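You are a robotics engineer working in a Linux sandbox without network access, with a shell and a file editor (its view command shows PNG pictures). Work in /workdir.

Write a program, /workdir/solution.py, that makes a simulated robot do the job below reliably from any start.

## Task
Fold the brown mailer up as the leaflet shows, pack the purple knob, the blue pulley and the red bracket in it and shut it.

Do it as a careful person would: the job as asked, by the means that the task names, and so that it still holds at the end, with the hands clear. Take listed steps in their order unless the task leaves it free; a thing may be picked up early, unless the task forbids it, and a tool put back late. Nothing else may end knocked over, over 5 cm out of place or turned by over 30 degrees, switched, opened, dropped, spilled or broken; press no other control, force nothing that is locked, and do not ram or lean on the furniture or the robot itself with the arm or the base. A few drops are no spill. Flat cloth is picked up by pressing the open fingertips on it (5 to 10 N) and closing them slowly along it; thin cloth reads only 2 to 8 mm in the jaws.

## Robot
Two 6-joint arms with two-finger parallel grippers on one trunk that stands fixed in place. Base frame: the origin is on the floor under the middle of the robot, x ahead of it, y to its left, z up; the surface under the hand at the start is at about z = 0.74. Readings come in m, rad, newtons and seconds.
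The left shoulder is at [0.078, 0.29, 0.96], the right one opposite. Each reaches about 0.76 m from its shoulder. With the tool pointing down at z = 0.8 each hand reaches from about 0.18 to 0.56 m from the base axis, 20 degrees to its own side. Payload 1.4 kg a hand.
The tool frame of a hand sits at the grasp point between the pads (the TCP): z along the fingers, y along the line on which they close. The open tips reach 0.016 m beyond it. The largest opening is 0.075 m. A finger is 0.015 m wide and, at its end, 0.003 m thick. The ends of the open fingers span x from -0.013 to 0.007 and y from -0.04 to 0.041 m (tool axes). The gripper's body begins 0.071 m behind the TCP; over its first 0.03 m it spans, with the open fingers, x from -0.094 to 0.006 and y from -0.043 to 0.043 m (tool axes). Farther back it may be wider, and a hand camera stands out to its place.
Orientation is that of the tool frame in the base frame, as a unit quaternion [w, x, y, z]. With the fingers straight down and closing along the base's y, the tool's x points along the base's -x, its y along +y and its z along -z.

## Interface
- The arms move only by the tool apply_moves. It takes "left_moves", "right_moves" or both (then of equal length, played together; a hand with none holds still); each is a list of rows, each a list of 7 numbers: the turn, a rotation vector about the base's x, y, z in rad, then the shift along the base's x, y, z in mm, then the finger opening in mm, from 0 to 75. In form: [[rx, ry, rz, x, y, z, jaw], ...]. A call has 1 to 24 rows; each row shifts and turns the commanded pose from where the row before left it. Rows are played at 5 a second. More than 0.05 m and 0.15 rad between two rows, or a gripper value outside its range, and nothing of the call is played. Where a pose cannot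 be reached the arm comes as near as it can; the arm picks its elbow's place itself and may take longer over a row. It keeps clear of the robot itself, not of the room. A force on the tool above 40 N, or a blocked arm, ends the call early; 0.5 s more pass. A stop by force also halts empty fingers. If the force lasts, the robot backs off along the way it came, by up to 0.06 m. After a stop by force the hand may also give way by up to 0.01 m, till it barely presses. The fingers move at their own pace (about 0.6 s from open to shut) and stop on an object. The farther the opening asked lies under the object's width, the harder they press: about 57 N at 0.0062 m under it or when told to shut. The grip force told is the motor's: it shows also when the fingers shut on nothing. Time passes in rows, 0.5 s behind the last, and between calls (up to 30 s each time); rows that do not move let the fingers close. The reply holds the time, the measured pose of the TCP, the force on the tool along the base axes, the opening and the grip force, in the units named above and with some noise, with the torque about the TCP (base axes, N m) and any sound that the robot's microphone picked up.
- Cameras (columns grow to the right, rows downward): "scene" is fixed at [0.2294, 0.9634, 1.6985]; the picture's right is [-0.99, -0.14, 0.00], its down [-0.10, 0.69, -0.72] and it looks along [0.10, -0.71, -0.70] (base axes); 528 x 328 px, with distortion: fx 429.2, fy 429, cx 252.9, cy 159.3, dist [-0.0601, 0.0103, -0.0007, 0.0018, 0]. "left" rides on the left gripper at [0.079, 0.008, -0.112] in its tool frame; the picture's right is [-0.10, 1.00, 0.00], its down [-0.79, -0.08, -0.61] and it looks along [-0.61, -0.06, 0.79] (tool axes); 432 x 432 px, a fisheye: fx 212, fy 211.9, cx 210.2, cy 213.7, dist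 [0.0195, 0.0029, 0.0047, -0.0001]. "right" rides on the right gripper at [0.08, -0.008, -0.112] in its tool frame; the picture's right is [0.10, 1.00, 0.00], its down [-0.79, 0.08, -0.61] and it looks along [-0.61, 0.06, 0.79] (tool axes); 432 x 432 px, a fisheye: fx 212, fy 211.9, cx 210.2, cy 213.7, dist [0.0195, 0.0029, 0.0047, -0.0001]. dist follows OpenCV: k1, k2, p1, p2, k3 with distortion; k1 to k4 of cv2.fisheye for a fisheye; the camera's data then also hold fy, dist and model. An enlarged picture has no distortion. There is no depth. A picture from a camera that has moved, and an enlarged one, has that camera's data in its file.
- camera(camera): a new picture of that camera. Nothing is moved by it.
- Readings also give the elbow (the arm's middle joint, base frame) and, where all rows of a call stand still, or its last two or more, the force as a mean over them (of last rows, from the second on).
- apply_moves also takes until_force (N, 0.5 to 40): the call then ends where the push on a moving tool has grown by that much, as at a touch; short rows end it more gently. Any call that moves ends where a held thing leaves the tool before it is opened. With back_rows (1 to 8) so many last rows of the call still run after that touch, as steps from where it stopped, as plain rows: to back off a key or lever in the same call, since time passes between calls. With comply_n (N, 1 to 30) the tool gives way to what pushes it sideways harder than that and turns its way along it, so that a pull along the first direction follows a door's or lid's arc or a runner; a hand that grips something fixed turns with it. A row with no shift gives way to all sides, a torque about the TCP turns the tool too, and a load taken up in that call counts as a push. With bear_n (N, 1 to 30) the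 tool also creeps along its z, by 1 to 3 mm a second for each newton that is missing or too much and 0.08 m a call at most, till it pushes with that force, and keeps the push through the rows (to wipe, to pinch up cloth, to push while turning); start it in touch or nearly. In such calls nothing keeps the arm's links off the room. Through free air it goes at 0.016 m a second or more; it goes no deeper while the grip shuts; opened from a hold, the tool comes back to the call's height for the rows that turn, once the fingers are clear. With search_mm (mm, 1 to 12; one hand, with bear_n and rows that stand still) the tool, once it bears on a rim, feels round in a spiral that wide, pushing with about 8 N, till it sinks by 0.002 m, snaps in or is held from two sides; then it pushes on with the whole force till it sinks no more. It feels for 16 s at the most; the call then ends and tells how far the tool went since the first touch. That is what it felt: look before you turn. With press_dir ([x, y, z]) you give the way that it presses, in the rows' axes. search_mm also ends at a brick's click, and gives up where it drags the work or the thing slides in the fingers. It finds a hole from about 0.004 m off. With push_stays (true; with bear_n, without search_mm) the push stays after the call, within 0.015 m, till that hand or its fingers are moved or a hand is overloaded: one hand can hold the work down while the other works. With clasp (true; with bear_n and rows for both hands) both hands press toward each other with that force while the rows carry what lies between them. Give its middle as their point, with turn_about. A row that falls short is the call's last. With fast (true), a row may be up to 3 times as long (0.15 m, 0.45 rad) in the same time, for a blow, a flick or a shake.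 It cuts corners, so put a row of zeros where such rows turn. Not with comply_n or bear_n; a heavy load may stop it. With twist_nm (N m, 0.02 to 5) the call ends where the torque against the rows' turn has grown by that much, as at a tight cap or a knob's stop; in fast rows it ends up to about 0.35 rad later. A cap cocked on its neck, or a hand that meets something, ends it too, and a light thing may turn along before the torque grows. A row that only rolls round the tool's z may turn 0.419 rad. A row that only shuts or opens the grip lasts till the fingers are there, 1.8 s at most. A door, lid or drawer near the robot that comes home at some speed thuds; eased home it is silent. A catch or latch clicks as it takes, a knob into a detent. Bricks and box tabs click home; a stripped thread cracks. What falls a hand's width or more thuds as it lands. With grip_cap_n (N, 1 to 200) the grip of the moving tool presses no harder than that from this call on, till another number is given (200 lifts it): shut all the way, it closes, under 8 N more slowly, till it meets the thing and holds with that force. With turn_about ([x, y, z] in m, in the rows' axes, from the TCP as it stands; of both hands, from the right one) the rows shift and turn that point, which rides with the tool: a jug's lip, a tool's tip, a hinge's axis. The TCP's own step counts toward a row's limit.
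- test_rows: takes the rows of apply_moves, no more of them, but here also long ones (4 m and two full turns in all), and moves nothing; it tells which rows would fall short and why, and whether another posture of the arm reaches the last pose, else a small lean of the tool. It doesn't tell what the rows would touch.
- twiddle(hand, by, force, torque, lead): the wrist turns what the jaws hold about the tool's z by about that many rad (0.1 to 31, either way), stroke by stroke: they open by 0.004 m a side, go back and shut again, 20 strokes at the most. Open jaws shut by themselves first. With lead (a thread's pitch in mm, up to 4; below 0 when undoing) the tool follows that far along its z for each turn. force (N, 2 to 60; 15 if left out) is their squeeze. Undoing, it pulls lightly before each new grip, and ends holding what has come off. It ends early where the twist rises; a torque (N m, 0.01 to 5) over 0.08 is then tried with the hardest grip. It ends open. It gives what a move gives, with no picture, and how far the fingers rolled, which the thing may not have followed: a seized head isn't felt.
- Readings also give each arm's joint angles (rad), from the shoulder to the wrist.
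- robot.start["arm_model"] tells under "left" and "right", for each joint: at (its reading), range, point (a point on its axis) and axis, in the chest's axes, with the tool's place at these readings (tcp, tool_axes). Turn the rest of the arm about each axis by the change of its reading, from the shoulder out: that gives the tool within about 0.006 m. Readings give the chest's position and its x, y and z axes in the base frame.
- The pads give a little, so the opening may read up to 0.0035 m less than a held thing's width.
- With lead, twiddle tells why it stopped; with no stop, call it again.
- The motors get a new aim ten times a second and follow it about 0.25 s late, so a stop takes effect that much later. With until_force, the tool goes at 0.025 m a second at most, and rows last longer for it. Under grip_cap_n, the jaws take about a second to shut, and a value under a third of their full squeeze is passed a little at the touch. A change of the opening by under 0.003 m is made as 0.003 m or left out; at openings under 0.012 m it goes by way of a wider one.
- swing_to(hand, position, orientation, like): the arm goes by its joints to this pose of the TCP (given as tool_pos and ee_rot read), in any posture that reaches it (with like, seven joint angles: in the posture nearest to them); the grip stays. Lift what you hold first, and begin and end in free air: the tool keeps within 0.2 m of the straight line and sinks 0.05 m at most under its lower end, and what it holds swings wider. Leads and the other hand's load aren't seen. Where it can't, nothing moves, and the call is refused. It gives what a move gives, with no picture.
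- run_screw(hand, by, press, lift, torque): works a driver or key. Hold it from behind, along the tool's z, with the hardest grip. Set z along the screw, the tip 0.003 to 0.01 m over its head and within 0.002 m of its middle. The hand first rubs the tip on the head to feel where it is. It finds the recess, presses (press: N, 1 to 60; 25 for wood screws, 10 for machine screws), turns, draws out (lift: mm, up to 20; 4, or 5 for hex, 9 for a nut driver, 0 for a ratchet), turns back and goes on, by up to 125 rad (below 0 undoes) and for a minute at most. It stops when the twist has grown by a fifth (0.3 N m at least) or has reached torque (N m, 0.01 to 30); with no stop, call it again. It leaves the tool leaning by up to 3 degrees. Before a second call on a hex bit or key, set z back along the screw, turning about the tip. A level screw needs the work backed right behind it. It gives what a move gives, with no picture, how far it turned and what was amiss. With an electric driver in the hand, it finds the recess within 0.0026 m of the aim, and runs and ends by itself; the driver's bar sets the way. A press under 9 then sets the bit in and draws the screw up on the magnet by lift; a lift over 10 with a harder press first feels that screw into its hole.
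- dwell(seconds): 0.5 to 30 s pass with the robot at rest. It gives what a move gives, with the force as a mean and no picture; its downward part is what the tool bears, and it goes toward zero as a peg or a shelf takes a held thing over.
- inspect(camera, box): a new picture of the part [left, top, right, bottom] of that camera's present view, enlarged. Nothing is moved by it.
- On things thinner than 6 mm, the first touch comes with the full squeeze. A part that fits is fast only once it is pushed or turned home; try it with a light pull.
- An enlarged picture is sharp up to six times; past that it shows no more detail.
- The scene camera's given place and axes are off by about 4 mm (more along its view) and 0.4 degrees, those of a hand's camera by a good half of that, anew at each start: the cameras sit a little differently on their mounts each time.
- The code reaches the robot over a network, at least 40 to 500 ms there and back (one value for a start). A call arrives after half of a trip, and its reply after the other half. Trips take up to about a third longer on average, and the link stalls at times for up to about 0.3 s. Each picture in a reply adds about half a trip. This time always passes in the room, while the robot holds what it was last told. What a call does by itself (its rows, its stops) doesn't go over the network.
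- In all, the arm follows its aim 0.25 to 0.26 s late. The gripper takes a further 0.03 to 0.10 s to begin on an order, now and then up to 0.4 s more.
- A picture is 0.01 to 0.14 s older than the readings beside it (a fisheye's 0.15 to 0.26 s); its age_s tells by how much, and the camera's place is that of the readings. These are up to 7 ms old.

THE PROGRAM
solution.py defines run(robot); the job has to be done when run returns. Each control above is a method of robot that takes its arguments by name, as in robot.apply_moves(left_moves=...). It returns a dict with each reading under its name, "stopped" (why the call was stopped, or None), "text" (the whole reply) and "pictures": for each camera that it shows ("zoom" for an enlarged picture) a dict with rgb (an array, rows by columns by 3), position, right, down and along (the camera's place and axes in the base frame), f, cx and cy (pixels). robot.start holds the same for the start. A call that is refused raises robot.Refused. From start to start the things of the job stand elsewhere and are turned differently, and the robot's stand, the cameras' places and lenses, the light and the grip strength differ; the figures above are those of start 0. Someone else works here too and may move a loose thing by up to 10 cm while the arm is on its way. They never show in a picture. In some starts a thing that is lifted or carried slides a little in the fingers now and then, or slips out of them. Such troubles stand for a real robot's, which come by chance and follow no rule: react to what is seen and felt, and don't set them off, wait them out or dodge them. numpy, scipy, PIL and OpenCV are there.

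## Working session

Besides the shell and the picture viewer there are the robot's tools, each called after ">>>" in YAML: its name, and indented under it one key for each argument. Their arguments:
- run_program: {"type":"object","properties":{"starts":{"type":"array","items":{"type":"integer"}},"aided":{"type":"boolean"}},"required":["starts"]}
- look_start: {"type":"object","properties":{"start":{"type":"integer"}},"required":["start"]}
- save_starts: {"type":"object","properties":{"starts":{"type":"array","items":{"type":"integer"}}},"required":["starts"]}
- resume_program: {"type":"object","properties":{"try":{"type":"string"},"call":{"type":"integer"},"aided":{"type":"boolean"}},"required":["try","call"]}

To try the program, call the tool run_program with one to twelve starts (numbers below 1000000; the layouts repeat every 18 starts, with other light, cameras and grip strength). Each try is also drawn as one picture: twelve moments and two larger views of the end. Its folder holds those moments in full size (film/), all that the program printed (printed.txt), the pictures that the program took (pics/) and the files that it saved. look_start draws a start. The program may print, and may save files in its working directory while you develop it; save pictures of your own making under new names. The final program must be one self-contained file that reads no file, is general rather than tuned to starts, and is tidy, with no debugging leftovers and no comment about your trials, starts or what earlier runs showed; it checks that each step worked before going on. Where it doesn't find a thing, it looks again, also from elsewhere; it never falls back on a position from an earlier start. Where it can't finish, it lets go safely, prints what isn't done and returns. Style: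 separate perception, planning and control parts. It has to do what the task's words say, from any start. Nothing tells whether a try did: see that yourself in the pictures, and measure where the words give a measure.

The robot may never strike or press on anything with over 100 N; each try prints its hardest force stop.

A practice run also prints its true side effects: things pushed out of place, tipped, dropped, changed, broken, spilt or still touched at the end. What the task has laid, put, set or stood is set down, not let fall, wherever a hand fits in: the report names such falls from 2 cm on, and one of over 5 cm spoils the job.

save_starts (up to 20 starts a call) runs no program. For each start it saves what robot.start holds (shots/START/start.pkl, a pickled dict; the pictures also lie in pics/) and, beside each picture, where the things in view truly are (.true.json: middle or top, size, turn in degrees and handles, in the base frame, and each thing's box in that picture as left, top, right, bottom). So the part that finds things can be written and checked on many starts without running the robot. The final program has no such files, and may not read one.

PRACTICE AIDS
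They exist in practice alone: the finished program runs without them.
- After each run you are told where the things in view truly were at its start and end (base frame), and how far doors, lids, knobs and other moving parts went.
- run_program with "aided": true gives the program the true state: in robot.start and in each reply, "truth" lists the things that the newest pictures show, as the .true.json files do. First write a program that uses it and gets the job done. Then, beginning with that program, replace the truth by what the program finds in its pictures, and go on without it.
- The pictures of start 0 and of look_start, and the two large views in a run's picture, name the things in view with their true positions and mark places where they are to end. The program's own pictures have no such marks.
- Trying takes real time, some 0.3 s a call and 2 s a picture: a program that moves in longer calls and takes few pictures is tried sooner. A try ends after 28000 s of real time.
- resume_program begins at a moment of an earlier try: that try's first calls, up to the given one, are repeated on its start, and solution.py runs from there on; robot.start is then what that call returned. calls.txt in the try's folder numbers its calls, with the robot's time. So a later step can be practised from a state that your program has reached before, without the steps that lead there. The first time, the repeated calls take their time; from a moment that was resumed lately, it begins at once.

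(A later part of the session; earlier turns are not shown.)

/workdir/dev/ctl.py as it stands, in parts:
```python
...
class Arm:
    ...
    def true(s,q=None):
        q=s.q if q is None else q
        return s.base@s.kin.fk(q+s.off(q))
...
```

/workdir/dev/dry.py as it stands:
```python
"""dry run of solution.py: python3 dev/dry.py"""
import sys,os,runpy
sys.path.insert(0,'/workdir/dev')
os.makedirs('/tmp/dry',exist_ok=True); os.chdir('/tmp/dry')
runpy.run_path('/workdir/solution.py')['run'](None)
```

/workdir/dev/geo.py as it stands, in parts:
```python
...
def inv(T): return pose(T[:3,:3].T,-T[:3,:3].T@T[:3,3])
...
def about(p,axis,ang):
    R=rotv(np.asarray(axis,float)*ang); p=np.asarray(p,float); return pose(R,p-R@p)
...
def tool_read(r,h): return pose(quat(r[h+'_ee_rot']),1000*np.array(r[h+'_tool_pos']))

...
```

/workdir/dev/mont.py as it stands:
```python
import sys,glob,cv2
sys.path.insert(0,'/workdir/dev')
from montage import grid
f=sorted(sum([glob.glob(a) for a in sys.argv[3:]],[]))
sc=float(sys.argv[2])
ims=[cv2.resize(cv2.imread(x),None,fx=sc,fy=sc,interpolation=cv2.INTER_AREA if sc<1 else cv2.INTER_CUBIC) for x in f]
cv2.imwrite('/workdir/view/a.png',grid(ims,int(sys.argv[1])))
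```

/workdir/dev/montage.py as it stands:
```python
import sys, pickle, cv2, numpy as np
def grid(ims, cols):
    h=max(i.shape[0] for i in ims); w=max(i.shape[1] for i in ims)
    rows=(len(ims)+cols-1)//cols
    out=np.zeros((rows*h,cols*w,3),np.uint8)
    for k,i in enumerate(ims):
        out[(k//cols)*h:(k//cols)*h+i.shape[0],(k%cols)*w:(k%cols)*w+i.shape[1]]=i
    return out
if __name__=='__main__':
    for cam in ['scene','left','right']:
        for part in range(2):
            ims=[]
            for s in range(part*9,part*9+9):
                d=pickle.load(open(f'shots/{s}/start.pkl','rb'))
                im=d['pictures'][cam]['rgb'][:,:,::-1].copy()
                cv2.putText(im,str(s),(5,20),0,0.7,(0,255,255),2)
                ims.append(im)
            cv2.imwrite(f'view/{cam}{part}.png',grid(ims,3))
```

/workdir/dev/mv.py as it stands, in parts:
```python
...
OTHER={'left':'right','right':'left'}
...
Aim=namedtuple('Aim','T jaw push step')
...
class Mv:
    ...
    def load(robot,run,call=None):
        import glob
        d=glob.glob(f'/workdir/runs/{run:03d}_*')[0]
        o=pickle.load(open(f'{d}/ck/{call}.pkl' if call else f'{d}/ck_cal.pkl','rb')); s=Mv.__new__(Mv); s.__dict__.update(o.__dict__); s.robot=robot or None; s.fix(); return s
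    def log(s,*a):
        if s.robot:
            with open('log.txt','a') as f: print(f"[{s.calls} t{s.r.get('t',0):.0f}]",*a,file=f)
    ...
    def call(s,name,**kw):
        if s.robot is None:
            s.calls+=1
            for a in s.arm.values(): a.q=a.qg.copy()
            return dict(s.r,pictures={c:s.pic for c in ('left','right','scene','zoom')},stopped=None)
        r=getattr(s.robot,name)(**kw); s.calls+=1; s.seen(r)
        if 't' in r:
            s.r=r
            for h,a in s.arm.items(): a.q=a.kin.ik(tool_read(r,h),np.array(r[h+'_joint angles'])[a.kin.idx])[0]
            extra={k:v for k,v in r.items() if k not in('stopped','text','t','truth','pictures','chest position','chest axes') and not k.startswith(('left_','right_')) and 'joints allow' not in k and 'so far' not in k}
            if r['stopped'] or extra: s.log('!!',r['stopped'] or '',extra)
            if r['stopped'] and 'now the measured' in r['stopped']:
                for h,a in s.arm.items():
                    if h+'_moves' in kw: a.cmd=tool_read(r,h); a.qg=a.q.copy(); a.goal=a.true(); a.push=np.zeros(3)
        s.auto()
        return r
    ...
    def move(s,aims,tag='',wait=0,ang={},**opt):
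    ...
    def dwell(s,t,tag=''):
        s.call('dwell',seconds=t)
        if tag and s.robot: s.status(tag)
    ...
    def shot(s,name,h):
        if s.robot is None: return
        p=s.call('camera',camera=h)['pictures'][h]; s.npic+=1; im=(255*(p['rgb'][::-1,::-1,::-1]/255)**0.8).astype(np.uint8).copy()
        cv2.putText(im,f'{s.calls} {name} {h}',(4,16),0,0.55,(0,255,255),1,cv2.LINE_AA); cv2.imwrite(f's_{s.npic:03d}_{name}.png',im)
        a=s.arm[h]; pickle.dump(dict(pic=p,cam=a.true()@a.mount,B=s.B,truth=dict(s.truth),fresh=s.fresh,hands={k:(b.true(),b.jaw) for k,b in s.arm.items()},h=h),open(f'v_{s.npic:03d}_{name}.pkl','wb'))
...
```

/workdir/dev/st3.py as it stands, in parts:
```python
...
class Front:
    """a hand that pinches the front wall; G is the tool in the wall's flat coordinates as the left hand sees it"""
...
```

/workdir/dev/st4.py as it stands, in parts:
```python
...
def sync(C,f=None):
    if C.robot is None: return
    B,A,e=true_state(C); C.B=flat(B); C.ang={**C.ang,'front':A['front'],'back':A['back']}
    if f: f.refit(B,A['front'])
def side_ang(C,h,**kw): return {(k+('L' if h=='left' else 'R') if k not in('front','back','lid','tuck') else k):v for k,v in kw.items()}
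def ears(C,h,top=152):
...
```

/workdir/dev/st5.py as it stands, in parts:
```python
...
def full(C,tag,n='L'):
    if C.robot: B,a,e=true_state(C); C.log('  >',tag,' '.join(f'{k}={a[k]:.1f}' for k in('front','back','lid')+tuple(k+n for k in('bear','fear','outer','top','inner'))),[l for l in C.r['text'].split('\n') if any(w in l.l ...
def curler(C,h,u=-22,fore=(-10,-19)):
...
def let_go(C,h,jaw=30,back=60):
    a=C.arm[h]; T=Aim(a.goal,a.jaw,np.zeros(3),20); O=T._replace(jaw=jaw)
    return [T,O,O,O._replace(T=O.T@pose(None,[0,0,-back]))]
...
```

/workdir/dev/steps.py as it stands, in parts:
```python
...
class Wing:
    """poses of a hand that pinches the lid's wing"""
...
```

>>> resume_program:
  try: "045_start13"
  call: 126
  aided: true

```text
start 13: the program ran to its end; ended at 227 s after 16 calls; force stops 0; side effects: mailer left side is still touched; mailer left inner is still touched; picture: runs/046_start13/film.png
truly, at the start (base frame, m): brown mailer middle [0.369, -0.002, 0.741], turned -97.0 degrees; purple knob middle [0.638, 0.151, 0.75], turned -125.0 degrees; brown mailer inside top [0.373, -0.003, 0.743], turned -97.0 degrees; blue pulley middle [0.572, -0.274, 0.75], turned 41.0 degrees; red bracket middle [0.464, -0.272, 0.75], turned 70.0 degrees; brown mailer left front ear middle [0.296, 0.13, 0.741], turned to -0.0 degrees (shut 90.0, open 0.0); brown mailer front wall middle [0.28, 0.009, 0.741], turned to 0.0 degrees (shut 90.0, open 0.0); bearing plate middle [0.37, -0.47, 0.744], turned -90.0 degrees; brown mailer left outer wall middle [0.385, 0.124, 0.741], turned to 0.0 degrees (shut 90.0, open 0.0); brown mailer left wall top middle [0.389, 0.157, 0.741], turned to 0.0 degrees (shut 90.0, open 0.0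); brown mailer left inner wall middle [0.393, 0.188, 0.741], turned to 0.0 degrees (shut 90.0, open 0.0); spacer tube middle [0.456, -0.502, 0.763], turned -90.0 degrees; spacer tube middle [0.456, -0.45, 0.763], turned -90.0 degrees; brown mailer left back ear middle [0.473, 0.108, 0.741], turned to 0.0 degrees (shut 90.0, open 0.0); brown mailer right front ear middle [0.266, -0.113, 0.741], turned to -0.0 degrees (shut 90.0, open 0.0); brown mailer back wall middle [0.459, -0.013, 0.741], turned to -0.0 degrees (shut 90.0, open 0.0)
truly, at the end (base frame, m): brown mailer middle [0.399, -0.019, 0.742], turned -92.0 degrees; purple knob middle [0.638, 0.151, 0.75], turned -125.0 degrees; brown mailer inside top [0.403, -0.019, 0.743], turned -92.0 degrees; blue pulley middle [0.572, -0.274, 0.75], turned 41.0 degrees; red bracket middle [0.464, -0.272, 0.75], turned 70.0 degrees; brown mailer left front ear middle [0.364, 0.077, 0.772], turned to 89.7 degrees (shut 90.0, open 0.0); brown mailer left inner wall middle [0.402, 0.073, 0.774], turned to 112.8 degrees (shut 90.0, open 0.0); brown mailer left outer wall middle [0.402, 0.079, 0.771], turned to 90.1 degrees (shut 90.0, open 0.0); brown mailer left wall top middle [0.402, 0.076, 0.801], turned to 67.1 degrees (shut 90.0, open 0.0); brown mailer left back ear middle [0.436, 0.075, 0.769], turned to 89.7 degrees (shut 90.0, open 0.0); brown mailer right back ear middle [0.456, -0.143, 0.769], turned to -0.7 degrees (shut 90.0, open 0.0); brown mailer right lid wing middle [0.453, -0.129, 0.861], turned to 1.5 degrees (shut 90.0, open 0.0); brown mailer front wall middle [0.334, -0.017, 0.77], turned to 82.9 degrees (shut 90.0, open 0.0); brown mailer right wall top middle [0.394, -0.179, 0.742], turned to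 -0.0 degrees (shut 90.0, open 0.0); brown mailer right inner wall middle [0.393, -0.211, 0.742], turned to -0.0 degrees (shut 90.0, open 0.0); brown mailer left lid wing middle [0.457, 0.087, 0.861], turned to 10.1 degrees (shut 90.0, open 0.0)
truly, parts that move: brown mailer left front ear turns from 90 (shut) to 0 (open) degrees: -0 at the start, -0 to 92.1 on the way, 89.7 at the end; brown mailer front wall turns from 90 (shut) to 0 (open) degrees: 0 at the start, 0 to 92.1 on the way, 82.9 at the end; brown mailer left outer wall turns from 90 (shut) to 0 (open) degrees: 0 at the start, 0 to 90.2 on the way, 90.1 at the end; brown mailer left wall top turns from 90 (shut) to 0 (open) degrees: 0 at the start, 0 to 77.6 on the way, 67.1 at the end; brown mailer left inner wall turns from 90 (shut) to 0 (open) degrees: 0 at the start, 0 to 113.7 on the way, 112.8 at the end; brown mailer left back ear turns from 90 (shut) to 0 (open) degrees: 0 at the start, 0 to 90.4 on the way, 89.7 at the end; brown mailer right front ear turns from 90 (shut) to 0 (open) degrees: -0 at the start, -0 to 0.5 on the way, 0.5 at the end; brown mailer back wall turns from 90 (shut) to 0 (open) degrees: -0 at the start, -0 to 91.3 on the way, 91.3 at the end
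```

```bash
cd /workdir; R=$(ls -d runs/*|tail -1); echo $R; cat $R/log.txt | cut -c1-190
```

```text
runs/046_start13
[128 t202] cap11 l:e(0,-0,1) F(1,-0,1) w9.0 innerL=111 box(0,-0,0) 
[128 t202]   > cap front=91.5 back=83.2 lid=1.0 bearL=89.6 fearL=89.6 outerL=90.0 topL=68.9 innerL=111.1 []
[128 t202] 14.1
[129 t205] let go r:e(11,15,24) F(-0,2,-2) r(4,-2,-0) front=83 lid=1 box(0,-0,0) 
[129 t205]   > let go front=83.1 back=83.2 lid=1.3 bearL=89.6 fearL=89.6 outerL=90.0 topL=68.6 innerL=111.4 []
[131 t212] pb0 r:e(11,14,23) F(1,-0,0) r(-1,-2,-3)  box(0,-0,0) 
[133 t215] push r:e(-5,13,17) F(4,-1,-1) r(-2,2,-2) back=91 wingR=2 box(-5,-0,-2) 
[133 t215]   > push front=83.1 back=91.3 lid=1.5 bearL=89.6 fearL=89.6 outerL=90.1 topL=68.6 innerL=111.4 []
[135 t217] j13 l:e(-1,0,0) F(0,-1,0) topL=66 box(-10,-2,-5) 
[135 t217]   > j13 front=82.8 back=91.2 lid=0.8 bearL=89.6 fearL=89.9 outerL=90.0 topL=65.8 innerL=112.4 []
[137 t220] cap11 l:e(-2,1,0) F(0,-1,1) w9.9 innerL=114 box(-10,-1,-4) 
[137 t220]   > cap front=82.9 back=91.3 lid=0.7 bearL=89.7 fearL=89.8 outerL=90.1 topL=66.2 innerL=113.7 []
[138 t222] off r:e(10,13,23) F(-6,2,0) r(-2,-2,-3)  box(-4,1,-1) 
[138 t222]   > off front=82.9 back=91.0 lid=1.1 bearL=89.7 fearL=89.7 outerL=90.2 topL=66.1 innerL=113.7 []
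[140 t224] down10 l:e(-4,1,-2) F(0,-1,9) w9.0  box(-4,1,-1) 
[140 t224]   > down front=82.9 back=91.2 lid=0.6 bearL=89.7 fearL=89.7 outerL=90.2 topL=66.1 innerL=113.7 []
[142 t227] down19 l:e(-7,1,-4) F(2,-1,16) w9.0  box(-4,1,-1) 
[142 t227]   > down front=82.9 back=91.1 lid=0.6 bearL=89.7 fearL=89.7 outerL=90.1 topL=67.0 innerL=112.9 []
```

```bash
cd /workdir
python3 - <<'E'
s=open('/workdir/dev/mv.py').read()
s=s.replace("                    if h+'_moves' in kw: a.cmd=tool_read","                    if True: a.cmd=tool_read")
open('/workdir/dev/mv.py','w').write(s)
E
cat >> dev/st5.py <<'E'
def clamp_ears(C,h,f):
    o=OTHER[h]; S=lambda **k:side_ang(C,h,**k); C.touch=tuple(S(fear=0,bear=0,front=0)); p=at(C,h,lean=(-28,0)); n=S(x=0).popitem()[0][1]
    C.move({h:[p((-10,150,100),jaw=40),p((-12,96,75),jaw=40),p((4,96,16),jaw=40,step=14)],o:[f(92,push=(0,0,-8))]},'fork'); C.shot('fork',o)
    C.move({h:[p((4,95,16),jaw=10),p((4,95,16))]},'light',wait=6,grip_cap_n=6); full(C,'light',n); C.log(C.r[h+'_grip_force'])
    C.move({h:[p((-1,95,4),step=4),p((-1,95,4),push=(-2,0,-6))]},'drag',wait=2,ang=dict(back=92)); full(C,'drag',n)
    C.move({h:[p((-1,95,4),push=(0,0,-8))]},'hard',wait=4,grip_cap_n=200); full(C,'hard',n); C.shot('hard',o)
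    C.move({o:let_go(C,o)},'let go'); full(C,'let go',n)
class Rigid:
    """a hand that holds the box rigidly"""
    def __init__(s,C,h):
        s.C,s.h=C,h; s.G=inv(C.B)@(C.arm[h].true() if C.robot else C.arm[h].goal)
    def __call__(s,roll=0,F=0,B=None,step=14):
        k=SIDE[s.h]; T=about([0,k*98.3,1.4],[-k,0,0],np.radians(roll))
        return Aim((s.C.B if B is None else B)@T@s.G,0,np.array([0,0,-float(F)]),step)
def side(C,h,H,u=-22):
    o=OTHER[h]; S=lambda **k:side_ang(C,h,**k); C.touch=tuple(S(inner=0,outer=0,top=0,fear=0,bear=0)); p=at(C,h,lean=(-10,50)); k=curler(C,h,u,(-12,-24)); n=S(x=0).popitem()[0][1]
    def go(aims,tag,**kw): C.move(aims,tag,**kw); full(C,tag,n)
    go({h:[p((u-10,215,90)),p((u-10,250,45)),p((u-10,240,5))],o:[H(0,2),H(4),H(8)]},'tilt')
    go({h:[p((u-10,205,5),step=10)]},'under')
    go({h:[k(14),k(18),k(22),k(26),k(30)],o:[H(5),H(2),H(0),H(0,10)]},'down',ang=S(outer=28))
    go({h:[k(a,lv=np.interp(a,[30,60,90],[50,45,30]),F=1) for a in(40,52,64,77,90)]},'up',ang=S(outer=90))
    go({h:[k(90,20,lv=28,F=2.5),k(90,45,lv=25,J=25,F=3),k(90,68,lv=23,J=50,F=3,gap=20),k(90,90,lv=20,J=60,F=3,gap=10)]},'t90',ang=S(top=90))
    go({h:[k(90,90,15,lv=15,J=60,F=3,gap=3,step=6),k(90,90,32,lv=9,J=50,F=3,gap=0,step=6)]},'i32',ang=S(inner=32))
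    go({h:[k(90,90,47,lv=3,J=40,F=2,gap=0,step=5),k(90,90,62,lv=0,J=30,F=1,gap=0,step=5)]},'i62',ang=S(inner=62))
    E=k(90,90,90,lv=0,J=10,gap=0,step=5)
    go({h:[k(90,90,76,lv=0,J=20,gap=0,step=5)]},'i76',ang=S(inner=76),wait=2)
    go({h:[E._replace(jaw=0)]},'shut',ang=S(inner=90),wait=4)
    go({h:[E._replace(jaw=30)]},'open',wait=4)
E
cat > solution.py <<'E'
import sys; sys.path.insert(0,'/workdir/dev')
from st5 import *
def run(robot):
    C=Mv.load(robot,43,94); f=Front(C,'right',56,22); sync(C,f); h,o='left','right'
    clamp_ears(C,h,f); sync(C); H=Rigid(C,h)
    if robot and min(C.ang['front'],C.ang['back'])<86: return
    C.ang.update(front=92,back=92)
    ears(C,o); full(C,'ears','R')
    side(C,o,H)
E
python3 dev/dry.py
```

```text
fork n17 l.f+/wingL:9@16 l.f-/lid:10@16
light n9 l.f+/wingL:9@0 l.f-/lid:10@0
f0 n22 l.f+/bearL:-2@0 l.f-/fearL:5@0
f100 n11 l.f+/bearL:-2@0 l.f-/fearL:5@0 r.palm/wingR:9@10
fover n13 l.f+/bearL:-2@0 l.f-/fearL:5@0 r.palm/wingR:8@0 r.j5/tuck:8@2
foff n6 l.f+/bearL:-2@0 l.f-/fearL:5@0 r.palm/wingR:9@2
b0 n12 l.f+/bearL:-2@0 r.f+/wingR:4@0 l.f-/fearL:5@0
b100 n20 r.f+/wingR:-6@10 l.f+/bearL:-2@0 l.f-/fearL:5@0 r.rail+/lid:7@19 r.f+/fearR:7@19
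bover n14 l.f+/bearL:-2@0 r.rail+/lid:1@4 r.f+/fearR:2@0 r.j5/tuck:3@4 r.palm/wingR:5@4 l.f-/fearL:5@0
boff n7 l.f+/bearL:-2@0 r.palm/wingR:-1@4 r.f+/fearR:4@2 r.rail+/lid:4@2 l.f-/fearL:5@0
tilt n16 l.f+/bearL:-2@0 l.f-/fearL:-2@2
under n4 l.f-/fearL:-2@0
down n5 l.f+/bearL:-2@2 l.f+/fearL:-0@0
up n14 l.f+/bearL:-2@0 l.f-/fearL:5@0
t90 n9 l.f+/bearL:-2@0 l.f-/fearL:5@0
i32 n4 l.f+/bearL:-2@0 l.f-/fearL:5@0
i62 n4 l.f+/bearL:-2@0 l.f-/fearL:5@0
i76 n4 l.f+/bearL:-2@0 l.f-/fearL:5@0
shut n6 l.f+/bearL:-2@0 l.f-/fearL:5@0
open n6 l.f+/bearL:-2@0 l.f-/fearL:5@0
```

>>> resume_program:
  try: "043_start13"
  call: 94
  aided: true

```text
start 13: the program ran to its end; ended at 172 s after 12 calls; force stops 0; side effects: mailer left front ear is still touched; mailer left back ear is still touched; picture: runs/047_start13/film.png
truly, at the start (base frame, m): brown mailer middle [0.369, -0.002, 0.741], turned -97.0 degrees; purple knob middle [0.638, 0.151, 0.75], turned -125.0 degrees; brown mailer inside top [0.373, -0.003, 0.743], turned -97.0 degrees; blue pulley middle [0.572, -0.274, 0.75], turned 41.0 degrees; red bracket middle [0.464, -0.272, 0.75], turned 70.0 degrees; brown mailer left front ear middle [0.296, 0.13, 0.741], turned to -0.0 degrees (shut 90.0, open 0.0); brown mailer front wall middle [0.28, 0.009, 0.741], turned to 0.0 degrees (shut 90.0, open 0.0); bearing plate middle [0.37, -0.47, 0.744], turned -90.0 degrees; brown mailer left outer wall middle [0.385, 0.124, 0.741], turned to 0.0 degrees (shut 90.0, open 0.0); brown mailer left wall top middle [0.389, 0.157, 0.741], turned to 0.0 degrees (shut 90.0, open 0.0); brown mailer left inner wall middle [0.393, 0.188, 0.741], turned to 0.0 degrees (shut 90.0, open 0.0); spacer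 tube middle [0.456, -0.502, 0.763], turned -90.0 degrees; spacer tube middle [0.456, -0.45, 0.763], turned -90.0 degrees; brown mailer left back ear middle [0.473, 0.108, 0.741], turned to 0.0 degrees (shut 90.0, open 0.0); brown mailer right front ear middle [0.266, -0.113, 0.741], turned to -0.0 degrees (shut 90.0, open 0.0); brown mailer back wall middle [0.459, -0.013, 0.741], turned to -0.0 degrees (shut 90.0, open 0.0)
truly, at the end (base frame, m): brown mailer middle [0.398, -0.02, 0.741], turned -91.0 degrees; purple knob middle [0.638, 0.151, 0.75], turned -125.0 degrees; brown mailer inside top [0.402, -0.02, 0.743], turned -91.0 degrees; blue pulley middle [0.572, -0.274, 0.75], turned 41.0 degrees; red bracket middle [0.464, -0.272, 0.75], turned 70.0 degrees; brown mailer left front ear middle [0.367, 0.075, 0.768], turned to 92.6 degrees (shut 90.0, open 0.0); brown mailer left back ear middle [0.438, 0.074, 0.772], turned to 92.5 degrees (shut 90.0, open 0.0); brown mailer left outer wall middle [0.4, 0.108, 0.742], turned to 0.1 degrees (shut 90.0, open 0.0); brown mailer left wall top middle [0.401, 0.14, 0.742], turned to 0.0 degrees (shut 90.0, open 0.0); brown mailer right front ear middle [0.337, -0.141, 0.769], turned to 0.5 degrees (shut 90.0, open 0.0); brown mailer left inner wall middle [0.401, 0.172, 0.742], turned to -0.0 degrees (shut 90.0, open 0.0); brown mailer front wall middle [0.338, -0.019, 0.77], turned to 92.2 degrees (shut 90.0, open 0.0); brown mailer back wall middle [0.464, -0.02, 0.77], turned to 82.6 degrees (shut 90.0, open 0.0); brown mailer left lid wing middle [0.471, 0.088, 0.86], turned to 10.2 degrees (shut 90.0, open 0.0); brown mailer right outer wall middle [0.397, -0.147, 0.742], turned to 0.7 degrees (shut 90.0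, open 0.0); brown mailer right lid wing middle [0.472, -0.129, 0.86], turned to 0.1 degrees (shut 90.0, open 0.0)
truly, parts that move: brown mailer left front ear turns from 90 (shut) to 0 (open) degrees: -0 at the start, -0 to 165.1 on the way, 92.6 at the end; brown mailer front wall turns from 90 (shut) to 0 (open) degrees: 0 at the start, 0 to 92.2 on the way, 92.2 at the end; brown mailer left outer wall turns from 90 (shut) to 0 (open) degrees: 0 at the start, 0 to 0.1 on the way, 0.1 at the end; brown mailer left wall top turns from 90 (shut) to 0 (open) degrees: 0 at the start, 0 to 0 on the way, 0 at the end; brown mailer left inner wall turns from 90 (shut) to 0 (open) degrees: 0 at the start, 0 to 0 on the way, -0 at the end; brown mailer left back ear turns from 90 (shut) to 0 (open) degrees: 0 at the start, -10.6 to 150.9 on the way, 92.5 at the end; brown mailer right front ear turns from 90 (shut) to 0 (open) degrees: -0 at the start, -0 to 0.5 on the way, 0.5 at the end; brown mailer back wall turns from 90 (shut) to 0 (open) degrees: -0 at the start, -0 to 141.1 on the way, 82.6 at the end
```

```bash
cd /workdir; R=$(ls -d runs/*|tail -1); echo $R; cat $R/log.txt | cut -c1-190; python3 dev/mont.py 2 1.2 "$R/s_*.png"
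```

```text
runs/047_start13
[94 t156] front grip [-94.1  52.5   1.8] [0.8 1.8 0.4]
[96 t161] fork l:e(-6,5,-5) F(-2,1,1) r:e(1,0,0) F(-4,-3,8) w2.5 front=92 back=82 wingL=10 box(-0,-0,-0) 
[99 t164] light l:e(1,-1,1) F(0,-1,-0) w2.5 bearL=93 box(-0,-0,-0) 
[99 t164]   > light front=92.2 back=82.5 lid=1.1 bearL=92.7 fearL=92.7 outerL=0.1 topL=0.0 innerL=-0.0 []
[99 t164] 23.4
[101 t167] drag l:e(3,-4,10) F(-0,0,14) w2.5  box(-0,-0,-0) 
[101 t167]   > drag front=92.2 back=82.6 lid=1.0 bearL=92.5 fearL=92.6 outerL=0.1 topL=0.0 innerL=-0.0 []
[103 t169] hard l:e(3,-2,10) F(-1,1,14) w2.5  box(-0,-0,-0) 
[103 t169]   > hard front=92.2 back=82.6 lid=1.3 bearL=92.5 fearL=92.6 outerL=0.1 topL=0.0 innerL=-0.0 []
[106 t172] let go r:e(-0,1,0) F(-1,0,-2)  box(-0,-0,-0) 
[106 t172]   > let go front=92.2 back=82.6 lid=1.4 bearL=92.5 fearL=92.6 outerL=0.1 topL=0.0 innerL=-0.0 []
```

```bash
cd /workdir; python3 - <<'E'
s=open('/workdir/dev/st5.py').read()
a=s.index("    C.move({h:[p((-10,150,100),jaw=40)"); b=s.index("    C.move({o:let_go(C,o)},'let go'); full(C,'let go',n)")
s=s[:a]+"""    if fork: C.move({h:[p((-10,150,100),jaw=40),p((-12,96,75),jaw=40),p((4,96,16),jaw=40,step=14)],o:[f(92,push=(0,0,-8))]},'fork'); C.shot('fork',o)
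    C.move({h:[p((4,95,16),jaw=15),p((4,95,16),jaw=J)]},'light',wait=4); full(C,'light',n); C.log(C.r[h+'_grip_force'],C.r[h+'_grip_width'])
    C.move({h:[p((-1,95,4),step=4,jaw=J),p((-1,95,4),push=(-2,0,-8),jaw=J)]},'drag',wait=2,ang=dict(back=92)); full(C,'drag',n); C.log(C.r[h+'_grip_force'],C.r[h+'_grip_width'])
    C.move({h:[p((-1,95,4),push=(0,0,-8))]},'hard',wait=4); full(C,'hard',n); C.log(C.r[h+'_grip_force'],C.r[h+'_grip_width'])
"""+s[b:]
s=s.replace("def clamp_ears(C,h,f):","def clamp_ears(C,h,f,J=1.9,fork=True):")
open('/workdir/dev/st5.py','w').write(s)
s=open('/workdir/solution.py').read()
s=s.replace("43,94","47,96").replace("clamp_ears(C,h,f)","clamp_ears(C,h,f,fork=False)")
open('/workdir/solution.py','w').write(s)
E
python3 dev/dry.py | head -3
```

```text
f0 n23 l.f+/bearL:-2@0 l.f-/fearL:5@0
f100 n11 l.f+/bearL:-2@0 l.f-/fearL:5@0 r.palm/wingR:9@10
fover n13 l.f+/bearL:-2@0 l.f-/fearL:5@0 r.palm/wingR:8@0 r.j5/tuck:8@2
```

View /workdir/view/a.png

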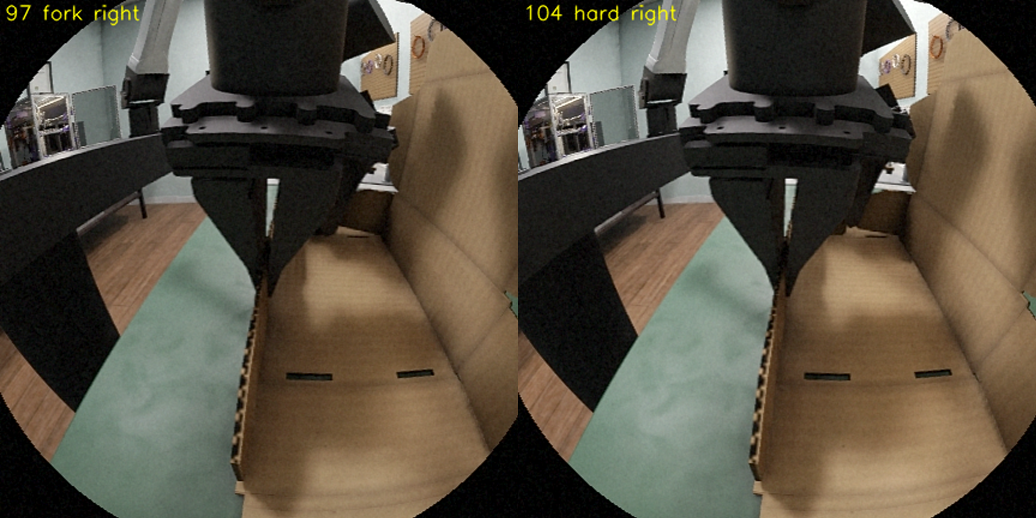

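>>> resume_program:
  try: "047_start13"
  call: 96
  aided: true

```text
start 13: the program ran to its end; ended at 171 s after 8 calls; force stops 0; side effects: mailer left front ear is still touched; mailer left back ear is still touched; picture: runs/048_start13/film.png
truly, at the start (base frame, m): brown mailer middle [0.369, -0.002, 0.741], turned -97.0 degrees; purple knob middle [0.638, 0.151, 0.75], turned -125.0 degrees; brown mailer inside top [0.373, -0.003, 0.743], turned -97.0 degrees; blue pulley middle [0.572, -0.274, 0.75], turned 41.0 degrees; red bracket middle [0.464, -0.272, 0.75], turned 70.0 degrees; brown mailer left front ear middle [0.296, 0.13, 0.741], turned to -0.0 degrees (shut 90.0, open 0.0); brown mailer front wall middle [0.28, 0.009, 0.741], turned to 0.0 degrees (shut 90.0, open 0.0); bearing plate middle [0.37, -0.47, 0.744], turned -90.0 degrees; brown mailer left outer wall middle [0.385, 0.124, 0.741], turned to 0.0 degrees (shut 90.0, open 0.0); brown mailer left wall top middle [0.389, 0.157, 0.741], turned to 0.0 degrees (shut 90.0, open 0.0); brown mailer left inner wall middle [0.393, 0.188, 0.741], turned to 0.0 degrees (shut 90.0, open 0.0); spacer tube middle [0.456, -0.502, 0.763], turned -90.0 degrees; spacer tube middle [0.456, -0.45, 0.763], turned -90.0 degrees; brown mailer left back ear middle [0.473, 0.108, 0.741], turned to 0.0 degrees (shut 90.0, open 0.0); brown mailer right front ear middle [0.266, -0.113, 0.741], turned to -0.0 degrees (shut 90.0, open 0.0); brown mailer back wall middle [0.459, -0.013, 0.741], turned to -0.0 degrees (shut 90.0, open 0.0)
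truly, at the end (base frame, m): brown mailer middle [0.399, -0.019, 0.741], turned -91.0 degrees; purple knob middle [0.638, 0.151, 0.75], turned -125.0 degrees; brown mailer inside top [0.403, -0.019, 0.743], turned -91.0 degrees; blue pulley middle [0.572, -0.274, 0.75], turned 41.0 degrees; red bracket middle [0.464, -0.272, 0.75], turned 70.0 degrees; brown mailer left front ear middle [0.367, 0.076, 0.768], turned to 90.8 degrees (shut 90.0, open 0.0); brown mailer left outer wall middle [0.4, 0.108, 0.742], turned to 0.1 degrees (shut 90.0, open 0.0); brown mailer left back ear middle [0.438, 0.075, 0.772], turned to 90.9 degrees (shut 90.0, open 0.0); brown mailer left wall top middle [0.401, 0.141, 0.742], turned to 0.0 degrees (shut 90.0, open 0.0); brown mailer right front ear middle [0.337, -0.141, 0.769], turned to 0.5 degrees (shut 90.0, open 0.0); brown mailer left inner wall middle [0.401, 0.173, 0.742], turned to -0.0 degrees (shut 90.0, open 0.0); brown mailer front wall middle [0.338, -0.018, 0.77], turned to 92.2 degrees (shut 90.0, open 0.0); brown mailer back wall middle [0.464, -0.02, 0.77], turned to 82.7 degrees (shut 90.0, open 0.0); brown mailer left lid wing middle [0.472, 0.088, 0.86], turned to 10.2 degrees (shut 90.0, open 0.0); brown mailer right outer wall middle [0.397, -0.147, 0.742], turned to 0.7 degrees (shut 90.0, open 0.0); brown mailer right lid wing middle [0.473, -0.129, 0.86], turned to 0.1 degrees (shut 90.0, open 0.0)
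truly, parts that move: brown mailer left front ear turns from 90 (shut) to 0 (open) degrees: -0 at the start, -0 to 92.1 on the way, 90.8 at the end; brown mailer front wall turns from 90 (shut) to 0 (open) degrees: 0 at the start, 0 to 92.2 on the way, 92.2 at the end; brown mailer left outer wall turns from 90 (shut) to 0 (open) degrees: 0 at the start, 0 to 0.1 on the way, 0.1 at the end; brown mailer left wall top turns from 90 (shut) to 0 (open) degrees: 0 at the start, 0 to 0 on the way, 0 at the end; brown mailer left inner wall turns from 90 (shut) to 0 (open) degrees: 0 at the start, 0 to 0 on the way, -0 at the end; brown mailer left back ear turns from 90 (shut) to 0 (open) degrees: 0 at the start, 0 to 90.9 on the way, 90.9 at the end; brown mailer right front ear turns from 90 (shut) to 0 (open) degrees: -0 at the start, -0 to 0.5 on the way, 0.5 at the end; brown mailer back wall turns from 90 (shut) to 0 (open) degrees: -0 at the start, -0 to 82.7 on the way, 82.7 at the end
```

```bash
cd /workdir; R=$(ls -d runs/*|tail -1); echo $R; cat $R/log.txt | cut -c1-170
```

```text
runs/048_start13
[96 t161] front grip [-94.6  52.3   2.3] [0.5 1.6 0.3]
[98 t163] light l:e(-4,3,-3) F(-2,2,0) front=92 back=82 bearL=89 fearL=89 wingL=10 box(1,1,-0) 
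[98 t163]   > light front=92.0 back=81.9 lid=1.2 bearL=89.3 fearL=89.1 outerL=0.1 topL=0.0 innerL=-0.0 []
[98 t163] 8.7 0.0028
[100 t166] drag l:e(-3,-1,5) F(1,-1,12) bearL=91 fearL=91 box(1,1,-0) 
[100 t166]   > drag front=92.2 back=82.4 lid=1.3 bearL=90.9 fearL=90.8 outerL=0.1 topL=0.0 innerL=-0.0 []
[100 t166] 8.9 0.0028
[102 t168] hard l:e(-1,0,6) F(0,1,11) w2.8  box(1,1,-0) 
[102 t168]   > hard front=92.2 back=82.5 lid=1.2 bearL=90.9 fearL=90.8 outerL=0.1 topL=0.0 innerL=-0.0 []
[102 t168] 9.0 0.0028
[104 t171] let go r:e(1,0,1) F(-0,1,-4)  box(1,1,-0) 
[104 t171]   > let go front=92.2 back=82.7 lid=0.8 bearL=90.9 fearL=90.8 outerL=0.1 topL=0.0 innerL=-0.0 []
```

```bash
cd /workdir
cat > solution.py <<'E'
import sys; sys.path.insert(0,'/workdir/dev')
from st5 import *
def run(robot):
    C=Mv.load(robot,43,48); h,o='left','right'; g=Wing(C,'left',179.9); g.dv=4.6; fore=30
    C.touch=('wingL','lid','back'); C.ang=dict(back=135,lid=0,wingL=0); p=at(C,o,yaw=-40,lean=(-8,20))
    def k(a,F,dz=0):
        n=np.array([-sind(a-8),0,cosd(a-8)]) if 0 else np.array([-sind(a+6),0,cosd(a+6)])
        return p((61.5+49*cosd(a)+1.4*sind(a)+(4+dz)*sind(a),30,1.4+49*sind(a)-(1.4+dz)*cosd(a)),push=F*n,step=30 if dz else 8)
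    C.move({o:[p((42,130,70)),k(135,0,16),k(136,3)]},'land'); full(C,'land')
    for a,F in ((141,7),(145,11),(149,15),(153,19)):
        C.move({o:[k(a,F)],h:[g(a,-2,fore,lid=-6,push=(0.35*F,0,-4))]},f'F{F}',ang=dict(back=a,lid=-4),wait=8); full(C,'F')
    C.dwell(6); full(C,'held'); C.shot('held',o)
    C.move({o:[k(146,0),k(140,0,25),p((36,130,70)),p((30,230,100))],h:[g(142,0,fore,lid=-6,push=(0,0,-5))]},'off',ang=dict(back=136,lid=0))
    C.move({h:[g(125,0,fore,lid=-4,push=(0,0,-4)),g(105,0,fore,lid=-3,push=(0,0,-2)),g(92,2,fore,lid=-1)],o:[at(C,o,yaw=-40,lean=(-15,25))((-110,190,160))]},'90',ang=dict(back=90,lid=-1))
    C.move({h:let_go(C,h)},'let go'); full(C,'free')
E
python3 dev/dry.py
```

```text
land n11 r.cam/wingR:2@10
F7 n9 r.cam/wingR:-0@0
F11 n9 r.cam/wingR:3@0
   IK lean left (4, array([ 21.,  33., 168., -85.,  49., -79.]))
F15 n9 r.cam/wingR:9@0
   IK lean left (8, array([ 21.,  34., 169., -85.,  49., -83.]))
   IK lean left (4, array([ 20.,  32., 168., -85.,  49., -76.]))
```

```bash
cd /workdir; sed -i 's/yaw=-40,lean=(-8,20))$/yaw=-55,lean=(0,22))/' solution.py; python3 dev/dry.py
```

```text
land n11 r.cam/wingR:9@10
F7 n9 r.cam/wingR:7@0
   IK lean left (4, array([ 21.,  33., 168., -85.,  49., -79.]))
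   IK lean left (8, array([ 21.,  34., 169., -85.,  49., -83.]))
   IK lean left (4, array([ 20.,  32., 168., -85.,  49., -76.]))
```

>>> resume_program:
  try: "043_start13"
  call: 48
  aided: true

```text
start 13: the program ran to its end; ended at 102 s after 16 calls; force stops 0; side effects: none; picture: runs/049_start13/film.png
truly, at the start (base frame, m): brown mailer middle [0.369, -0.002, 0.741], turned -97.0 degrees; purple knob middle [0.638, 0.151, 0.75], turned -125.0 degrees; brown mailer inside top [0.373, -0.003, 0.743], turned -97.0 degrees; blue pulley middle [0.572, -0.274, 0.75], turned 41.0 degrees; red bracket middle [0.464, -0.272, 0.75], turned 70.0 degrees; brown mailer left front ear middle [0.296, 0.13, 0.741], turned to -0.0 degrees (shut 90.0, open 0.0); brown mailer front wall middle [0.28, 0.009, 0.741], turned to 0.0 degrees (shut 90.0, open 0.0); bearing plate middle [0.37, -0.47, 0.744], turned -90.0 degrees; brown mailer left outer wall middle [0.385, 0.124, 0.741], turned to 0.0 degrees (shut 90.0, open 0.0); brown mailer left wall top middle [0.389, 0.157, 0.741], turned to 0.0 degrees (shut 90.0, open 0.0); brown mailer left inner wall middle [0.393, 0.188, 0.741], turned to 0.0 degrees (shut 90.0, open 0.0); spacer tube middle [0.456, -0.502, 0.763], turned -90.0 degrees; spacer tube middle [0.456, -0.45, 0.763], turned -90.0 degrees; brown mailer left back ear middle [0.473, 0.108, 0.741], turned to 0.0 degrees (shut 90.0, open 0.0); brown mailer right front ear middle [0.266, -0.113, 0.741], turned to -0.0 degrees (shut 90.0, open 0.0); brown mailer back wall middle [0.459, -0.013, 0.741], turned to -0.0 degrees (shut 90.0, open 0.0)
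truly, at the end (base frame, m): brown mailer middle [0.391, -0.012, 0.741], turned -89.0 degrees; purple knob middle [0.638, 0.151, 0.75], turned -125.0 degrees; brown mailer inside top [0.395, -0.012, 0.743], turned -89.0 degrees; blue pulley middle [0.572, -0.274, 0.75], turned 41.0 degrees; red bracket middle [0.464, -0.272, 0.75], turned 70.0 degrees; brown mailer left lid wing middle [0.456, 0.098, 0.861], turned to 3.9 degrees (shut 90.0, open 0.0); brown mailer left back ear middle [0.457, 0.111, 0.769], turned to -11.6 degrees (shut 90.0, open 0.0); brown mailer left inner wall middle [0.387, 0.18, 0.742], turned to -0.0 degrees (shut 90.0, open 0.0); brown mailer left wall top middle [0.388, 0.148, 0.742], turned to 0.0 degrees (shut 90.0, open 0.0); brown mailer left outer wall middle [0.389, 0.116, 0.742], turned to 0.0 degrees (shut 90.0, open 0.0); brown mailer lid middle [0.459, -0.011, 0.859], turned to -0.3 degrees (shut 90.0, open 0.0); brown mailer right front ear middle [0.304, -0.136, 0.742], turned to 0.0 degrees (shut 90.0, open 0.0); brown mailer tuck flap middle [0.465, -0.011, 0.944], turned to -1.2 degrees (shut 90.0, open 0.0); brown mailer right lid wing middle [0.461, -0.119, 0.861], turned to 0.1 degrees (shut 90.0, open 0.0); brown mailer right inner wall middle [0.394, -0.203, 0.742], turned to -0.0 degrees (shut 90.0, open 0.0); brown mailer right wall top middle [0.394, -0.172, 0.742], turned to 0.0 degrees (shut 90.0, open 0.0)
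truly, parts that move: brown mailer left front ear turns from 90 (shut) to 0 (open) degrees: -0 at the start, -0 to -0 on the way, 0 at the end; brown mailer front wall turns from 90 (shut) to 0 (open) degrees: 0 at the start, 0 to 0 on the way, 0 at the end; brown mailer left outer wall turns from 90 (shut) to 0 (open) degrees: 0 at the start, 0 to 0.1 on the way, 0 at the end; brown mailer left wall top turns from 90 (shut) to 0 (open) degrees: 0 at the start, 0 to 0 on the way, 0 at the end; brown mailer left inner wall turns from 90 (shut) to 0 (open) degrees: 0 at the start, 0 to 0 on the way, -0 at the end; brown mailer left back ear turns from 90 (shut) to 0 (open) degrees: 0 at the start, -26.3 to 0 on the way, -11.6 at the end; brown mailer right front ear turns from 90 (shut) to 0 (open) degrees: -0 at the start, -0 to -0 on the way, 0 at the end; brown mailer back wall turns from 90 (shut) to 0 (open) degrees: -0 at the start, -0 to 147.1 on the way, 91.6 at the end
```

```bash
cd /workdir; R=$(ls -d runs/*|tail -1); echo $R; cat $R/log.txt | cut -c1-170
```

```text
runs/049_start13
[50 t75] land r:e(1,1,-1) F(9,2,0) back=136 lid=-3 bearL=-2 wingL=0 bearR=-2 box(-2,-1,0) 
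[50 t75]   > land front=0.8 back=136.0 lid=-3.1 bearL=-1.6 fearL=0.0 outerL=0.0 topL=0.0 innerL=0.0 []
[52 t78] F7 r:e(4,-2,-2) F(3,1,4) l:e(-2,-2,4) F(-4,3,5) w2.2 back=138 bearL=-5 bearR=-5 box(-3,-1,0) 
[52 t78]   > F front=0.7 back=138.0 lid=-1.9 bearL=-5.1 fearL=0.0 outerL=0.0 topL=0.0 innerL=0.0 []
[54 t81] F11 r:e(7,-3,-4) F(6,1,7) r(-1,-2,-0) l:e(-0,-2,7) F(-5,4,2) w2.2 back=141 lid=-1 bearL=-9 wingL=-2 bearR=-9 box(-3,-1,-1) 
[54 t81]   > F front=0.7 back=140.6 lid=-0.7 bearL=-9.4 fearL=0.0 outerL=0.0 topL=0.0 innerL=0.0 []
[54 t81] IK lean left (4, array([ 21.,  33., 168., -85.,  49., -79.]))
[56 t84] F15 r:e(13,-5,-7) F(3,-1,8) r(-1,-3,-0) l:e(2,-2,10) F(-5,7,5) r(2,0,-3) w2.2 back=143 bearL=-14 wingL=-4 bearR=-14 box(-3,-1,-1) 
[56 t84]   > F front=0.6 back=142.7 lid=0.2 bearL=-13.9 fearL=0.0 outerL=0.0 topL=0.0 innerL=0.0 []
[56 t84] IK lean left (8, array([ 21.,  34., 169., -85.,  49., -83.]))
[58 t86] F19 r:e(12,-6,-7) F(6,-1,15) r(-2,-3,-0) l:e(5,-1,13) F(-6,5,9) r(4,2,-4) w2.2 back=145 bearL=-20 wingL=-6 bearR=-20 box(-3,-2,-1) 
[58 t86]   > F front=0.6 back=145.4 lid=0.4 bearL=-20.4 fearL=0.0 outerL=0.0 topL=0.0 innerL=0.0 []
[59 t93]   > held front=0.6 back=147.0 lid=-1.5 bearL=-25.9 fearL=0.0 outerL=0.0 topL=0.0 innerL=-0.0 []
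[60 t93] IK lean left (4, array([ 20.,  32., 168., -85.,  49., -76.]))
[62 t98] off r:e(1,-1,-2) F(-0,0,-1) l:e(-3,-4,2) F(-1,1,8) w2.2 lid=-5 bearL=-17 wingL=1 bearR=-17 back=141 box(-4,-3,-1) 
[63 t100] 90 l:e(1,-3,2) F(-3,-0,0) w2.2 r:e(4,1,2) F(4,-1,1) back=92 lid=-1 bearL=-12 wingL=4 box(-2,-1,-2) 
[64 t102] let go l:e(0,1,2) F(2,-1,-1) back=87 box(-2,-1,-2) 
[64 t102]   > free front=0.7 back=86.6 lid=-0.3 bearL=-11.6 fearL=0.0 outerL=0.0 topL=0.0 innerL=-0.0 []
```

```bash
cd /workdir
cat > solution.py <<'E'
import sys; sys.path.insert(0,'/workdir/dev')
from st5 import *
def run(robot):
    C=Mv.load(robot,46,142); sync(C); h,o='left','right'; C.touch=('innerL','outerL','topL','fearL','bearL','front')
    b=C.arm[o]; b.cmd=tool_read(C.r,o); b.qg=b.q.copy(); b.goal=b.true()
    a=C.arm[h]; G=a.true(); Z=lambda F,J=0,T=G:Aim(T,J,np.array([0,0,-F*1.]),10)
    p=at(C,o,yaw=-60,lean=(-10,25))
    C.move({h:[Z(8)],o:[p((10,200,110)),p((-95,150,110)),p((-90,55,45))]},'pre')
    C.move({o:[p((-74,55,42),step=8),p((-67,55,42),push=(3,0,0),step=8)]},'front',wait=3); full(C,'front')
    for F in (14,20): C.move({h:[Z(F)]},f'down{F}',wait=4); full(C,'down')
    C.move({h:[Z(20)]},'cap20',wait=6,grip_cap_n=22); full(C,'cap20')
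    for r in (-8,8):
        T=about(app(G,[0,0,5]),C.B[:3,0],np.radians(r))@G; C.move({h:[Z(12,0,T)]},f'roll{r}',wait=4); full(C,'roll')
    C.move({h:[Z(0,16)]},'open',wait=4); full(C,'open')
E
python3 dev/dry.py
```

```text
pre n20 l.j5/tuck:5@0
front n7 l.j5/tuck:6@0
down14 n5 l.j5/tuck:6@0
down20 n5 l.j5/tuck:6@0
cap20 n7 l.j5/tuck:6@0
roll-8 n6 l.j5/tuck:6@0
roll8 n7 l.j5/tuck:6@0
open n6 l.j5/tuck:6@2
```

>>> resume_program:
  try: "046_start13"
  call: 142
  aided: true

```text
start 13: the program ran to its end; ended at 248 s after 16 calls; force stops 0; side effects: none; picture: runs/050_start13/film.png
truly, at the start (base frame, m): brown mailer middle [0.369, -0.002, 0.741], turned -97.0 degrees; purple knob middle [0.638, 0.151, 0.75], turned -125.0 degrees; brown mailer inside top [0.373, -0.003, 0.743], turned -97.0 degrees; blue pulley middle [0.572, -0.274, 0.75], turned 41.0 degrees; red bracket middle [0.464, -0.272, 0.75], turned 70.0 degrees; brown mailer left front ear middle [0.296, 0.13, 0.741], turned to -0.0 degrees (shut 90.0, open 0.0); brown mailer front wall middle [0.28, 0.009, 0.741], turned to 0.0 degrees (shut 90.0, open 0.0); bearing plate middle [0.37, -0.47, 0.744], turned -90.0 degrees; brown mailer left outer wall middle [0.385, 0.124, 0.741], turned to 0.0 degrees (shut 90.0, open 0.0); brown mailer left wall top middle [0.389, 0.157, 0.741], turned to 0.0 degrees (shut 90.0, open 0.0); brown mailer left inner wall middle [0.393, 0.188, 0.741], turned to 0.0 degrees (shut 90.0, open 0.0); spacer tube middle [0.456, -0.502, 0.763], turned -90.0 degrees; spacer tube middle [0.456, -0.45, 0.763], turned -90.0 degrees; brown mailer left back ear middle [0.473, 0.108, 0.741], turned to 0.0 degrees (shut 90.0, open 0.0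); brown mailer right front ear middle [0.266, -0.113, 0.741], turned to -0.0 degrees (shut 90.0, open 0.0); brown mailer back wall middle [0.459, -0.013, 0.741], turned to -0.0 degrees (shut 90.0, open 0.0)
truly, at the end (base frame, m): brown mailer middle [0.416, -0.008, 0.741], turned -84.0 degrees; purple knob middle [0.638, 0.151, 0.75], turned -125.0 degrees; blue pulley middle [0.572, -0.274, 0.75], turned 41.0 degrees; red bracket middle [0.464, -0.272, 0.75], turned 70.0 degrees; brown mailer left front ear middle [0.369, 0.083, 0.772], turned to 89.9 degrees (shut 90.0, open 0.0); brown mailer left outer wall middle [0.406, 0.09, 0.771], turned to 89.7 degrees (shut 90.0, open 0.0); brown mailer left inner wall middle [0.407, 0.083, 0.773], turned to 105.0 degrees (shut 90.0, open 0.0); brown mailer left wall top middle [0.406, 0.087, 0.8], turned to 74.0 degrees (shut 90.0, open 0.0); brown mailer front wall middle [0.351, -0.014, 0.77], turned to 83.2 degrees (shut 90.0, open 0.0); brown mailer right front ear middle [0.363, -0.136, 0.769], turned to 0.5 degrees (shut 90.0, open 0.0); brown mailer right outer wall middle [0.428, -0.135, 0.742], turned to 0.0 degrees (shut 90.0, open 0.0); brown mailer right wall top middle [0.431, -0.167, 0.742], turned to 0.0 degrees (shut 90.0, open 0.0); brown mailer back wall middle [0.48, -0.002, 0.77], turned to 83.5 degrees (shut 90.0, open 0.0); brown mailer left lid wing middle [0.475, 0.106, 0.861], turned to 10.1 degrees (shut 90.0, open 0.0); brown mailer right back ear middle [0.492, -0.124, 0.769], turned to -0.7 degrees (shut 90.0, open 0.0); brown mailer right inner wall middle [0.434, -0.199, 0.742], turned to 0.0 degrees (shut 90.0, open 0.0)
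truly, parts that move: brown mailer left front ear turns from 90 (shut) to 0 (open) degrees: -0 at the start, -0 to 90 on the way, 89.9 at the end; brown mailer front wall turns from 90 (shut) to 0 (open) degrees: 0 at the start, 0 to 91.5 on the way, 83.2 at the end; brown mailer left outer wall turns from 90 (shut) to 0 (open) degrees: 0 at the start, 0 to 90.4 on the way, 89.7 at the end; brown mailer left wall top turns from 90 (shut) to 0 (open) degrees: 0 at the start, 0 to 77 on the way, 74 at the end; brown mailer left inner wall turns from 90 (shut) to 0 (open) degrees: 0 at the start, 0 to 113.7 on the way, 105 at the end; brown mailer left back ear turns from 90 (shut) to 0 (open) degrees: 0 at the start, 0 to 90 on the way, 89.5 at the end; brown mailer right front ear turns from 90 (shut) to 0 (open) degrees: -0 at the start, -0 to 0.5 on the way, 0.5 at the end; brown mailer back wall turns from 90 (shut) to 0 (open) degrees: -0 at the start, -0 to 91.3 on the way, 83.5 at the end
```

```bash
cd /workdir; R=$(ls -d runs/*|tail -1); echo $R; cat $R/log.txt | cut -c1-170
```

```text
runs/050_start13
[144 t232] pre l:e(2,-1,2) F(1,-1,8) w9.0 r:e(3,-1,-2) F(-2,-3,0) topL=68 innerL=112 box(-0,0,-0) 
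[146 t234] front r:e(3,-1,-1) F(-3,-0,0) front=88 box(4,1,3) 
[146 t234]   > front front=88.0 back=90.7 lid=0.7 bearL=89.8 fearL=89.8 outerL=90.3 topL=68.3 innerL=111.6 []
[148 t236] down14 l:e(1,-0,0) F(1,-1,13) w9.3  box(5,1,3) 
[148 t236]   > down front=88.0 back=90.6 lid=0.8 bearL=89.8 fearL=89.8 outerL=90.2 topL=69.0 innerL=111.0 []
[150 t238] down20 l:e(-1,0,-2) F(1,-1,17) w9.3 topL=72 innerL=108 box(5,1,3) 
[150 t238]   > down front=88.0 back=90.6 lid=0.8 bearL=89.6 fearL=89.6 outerL=90.0 topL=72.4 innerL=107.8 []
[152 t241] cap20 l:e(-1,-0,-2) F(1,-1,18) w9.0  box(5,1,3) 
[152 t241]   > cap20 front=88.0 back=90.6 lid=0.8 bearL=89.6 fearL=89.6 outerL=90.1 topL=72.9 innerL=107.3 []
[154 t243] roll-8 l:e(2,4,-1) F(2,-4,11) r(2,-1,1) w9.9  box(8,4,4) tilt3
[154 t243]   > roll front=88.0 back=90.6 lid=0.3 bearL=89.6 fearL=89.6 outerL=89.8 topL=73.3 innerL=106.8 []
[156 t245] roll8 l:e(4,-2,-1) F(1,6,12) r(-3,0,3) w10.2 topL=77 innerL=103 box(10,2,4) 
[156 t245]   > roll front=87.0 back=90.3 lid=0.8 bearL=90.0 fearL=90.0 outerL=90.4 topL=77.0 innerL=103.3 []
[158 t247] open l:e(-7,6,-7) F(1,-1,-1) front=83 back=84 topL=74 innerL=105 box(17,12,8) 
[158 t247]   > open front=83.2 back=83.5 lid=0.5 bearL=89.5 fearL=89.9 outerL=89.7 topL=74.0 innerL=105.0 []
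```

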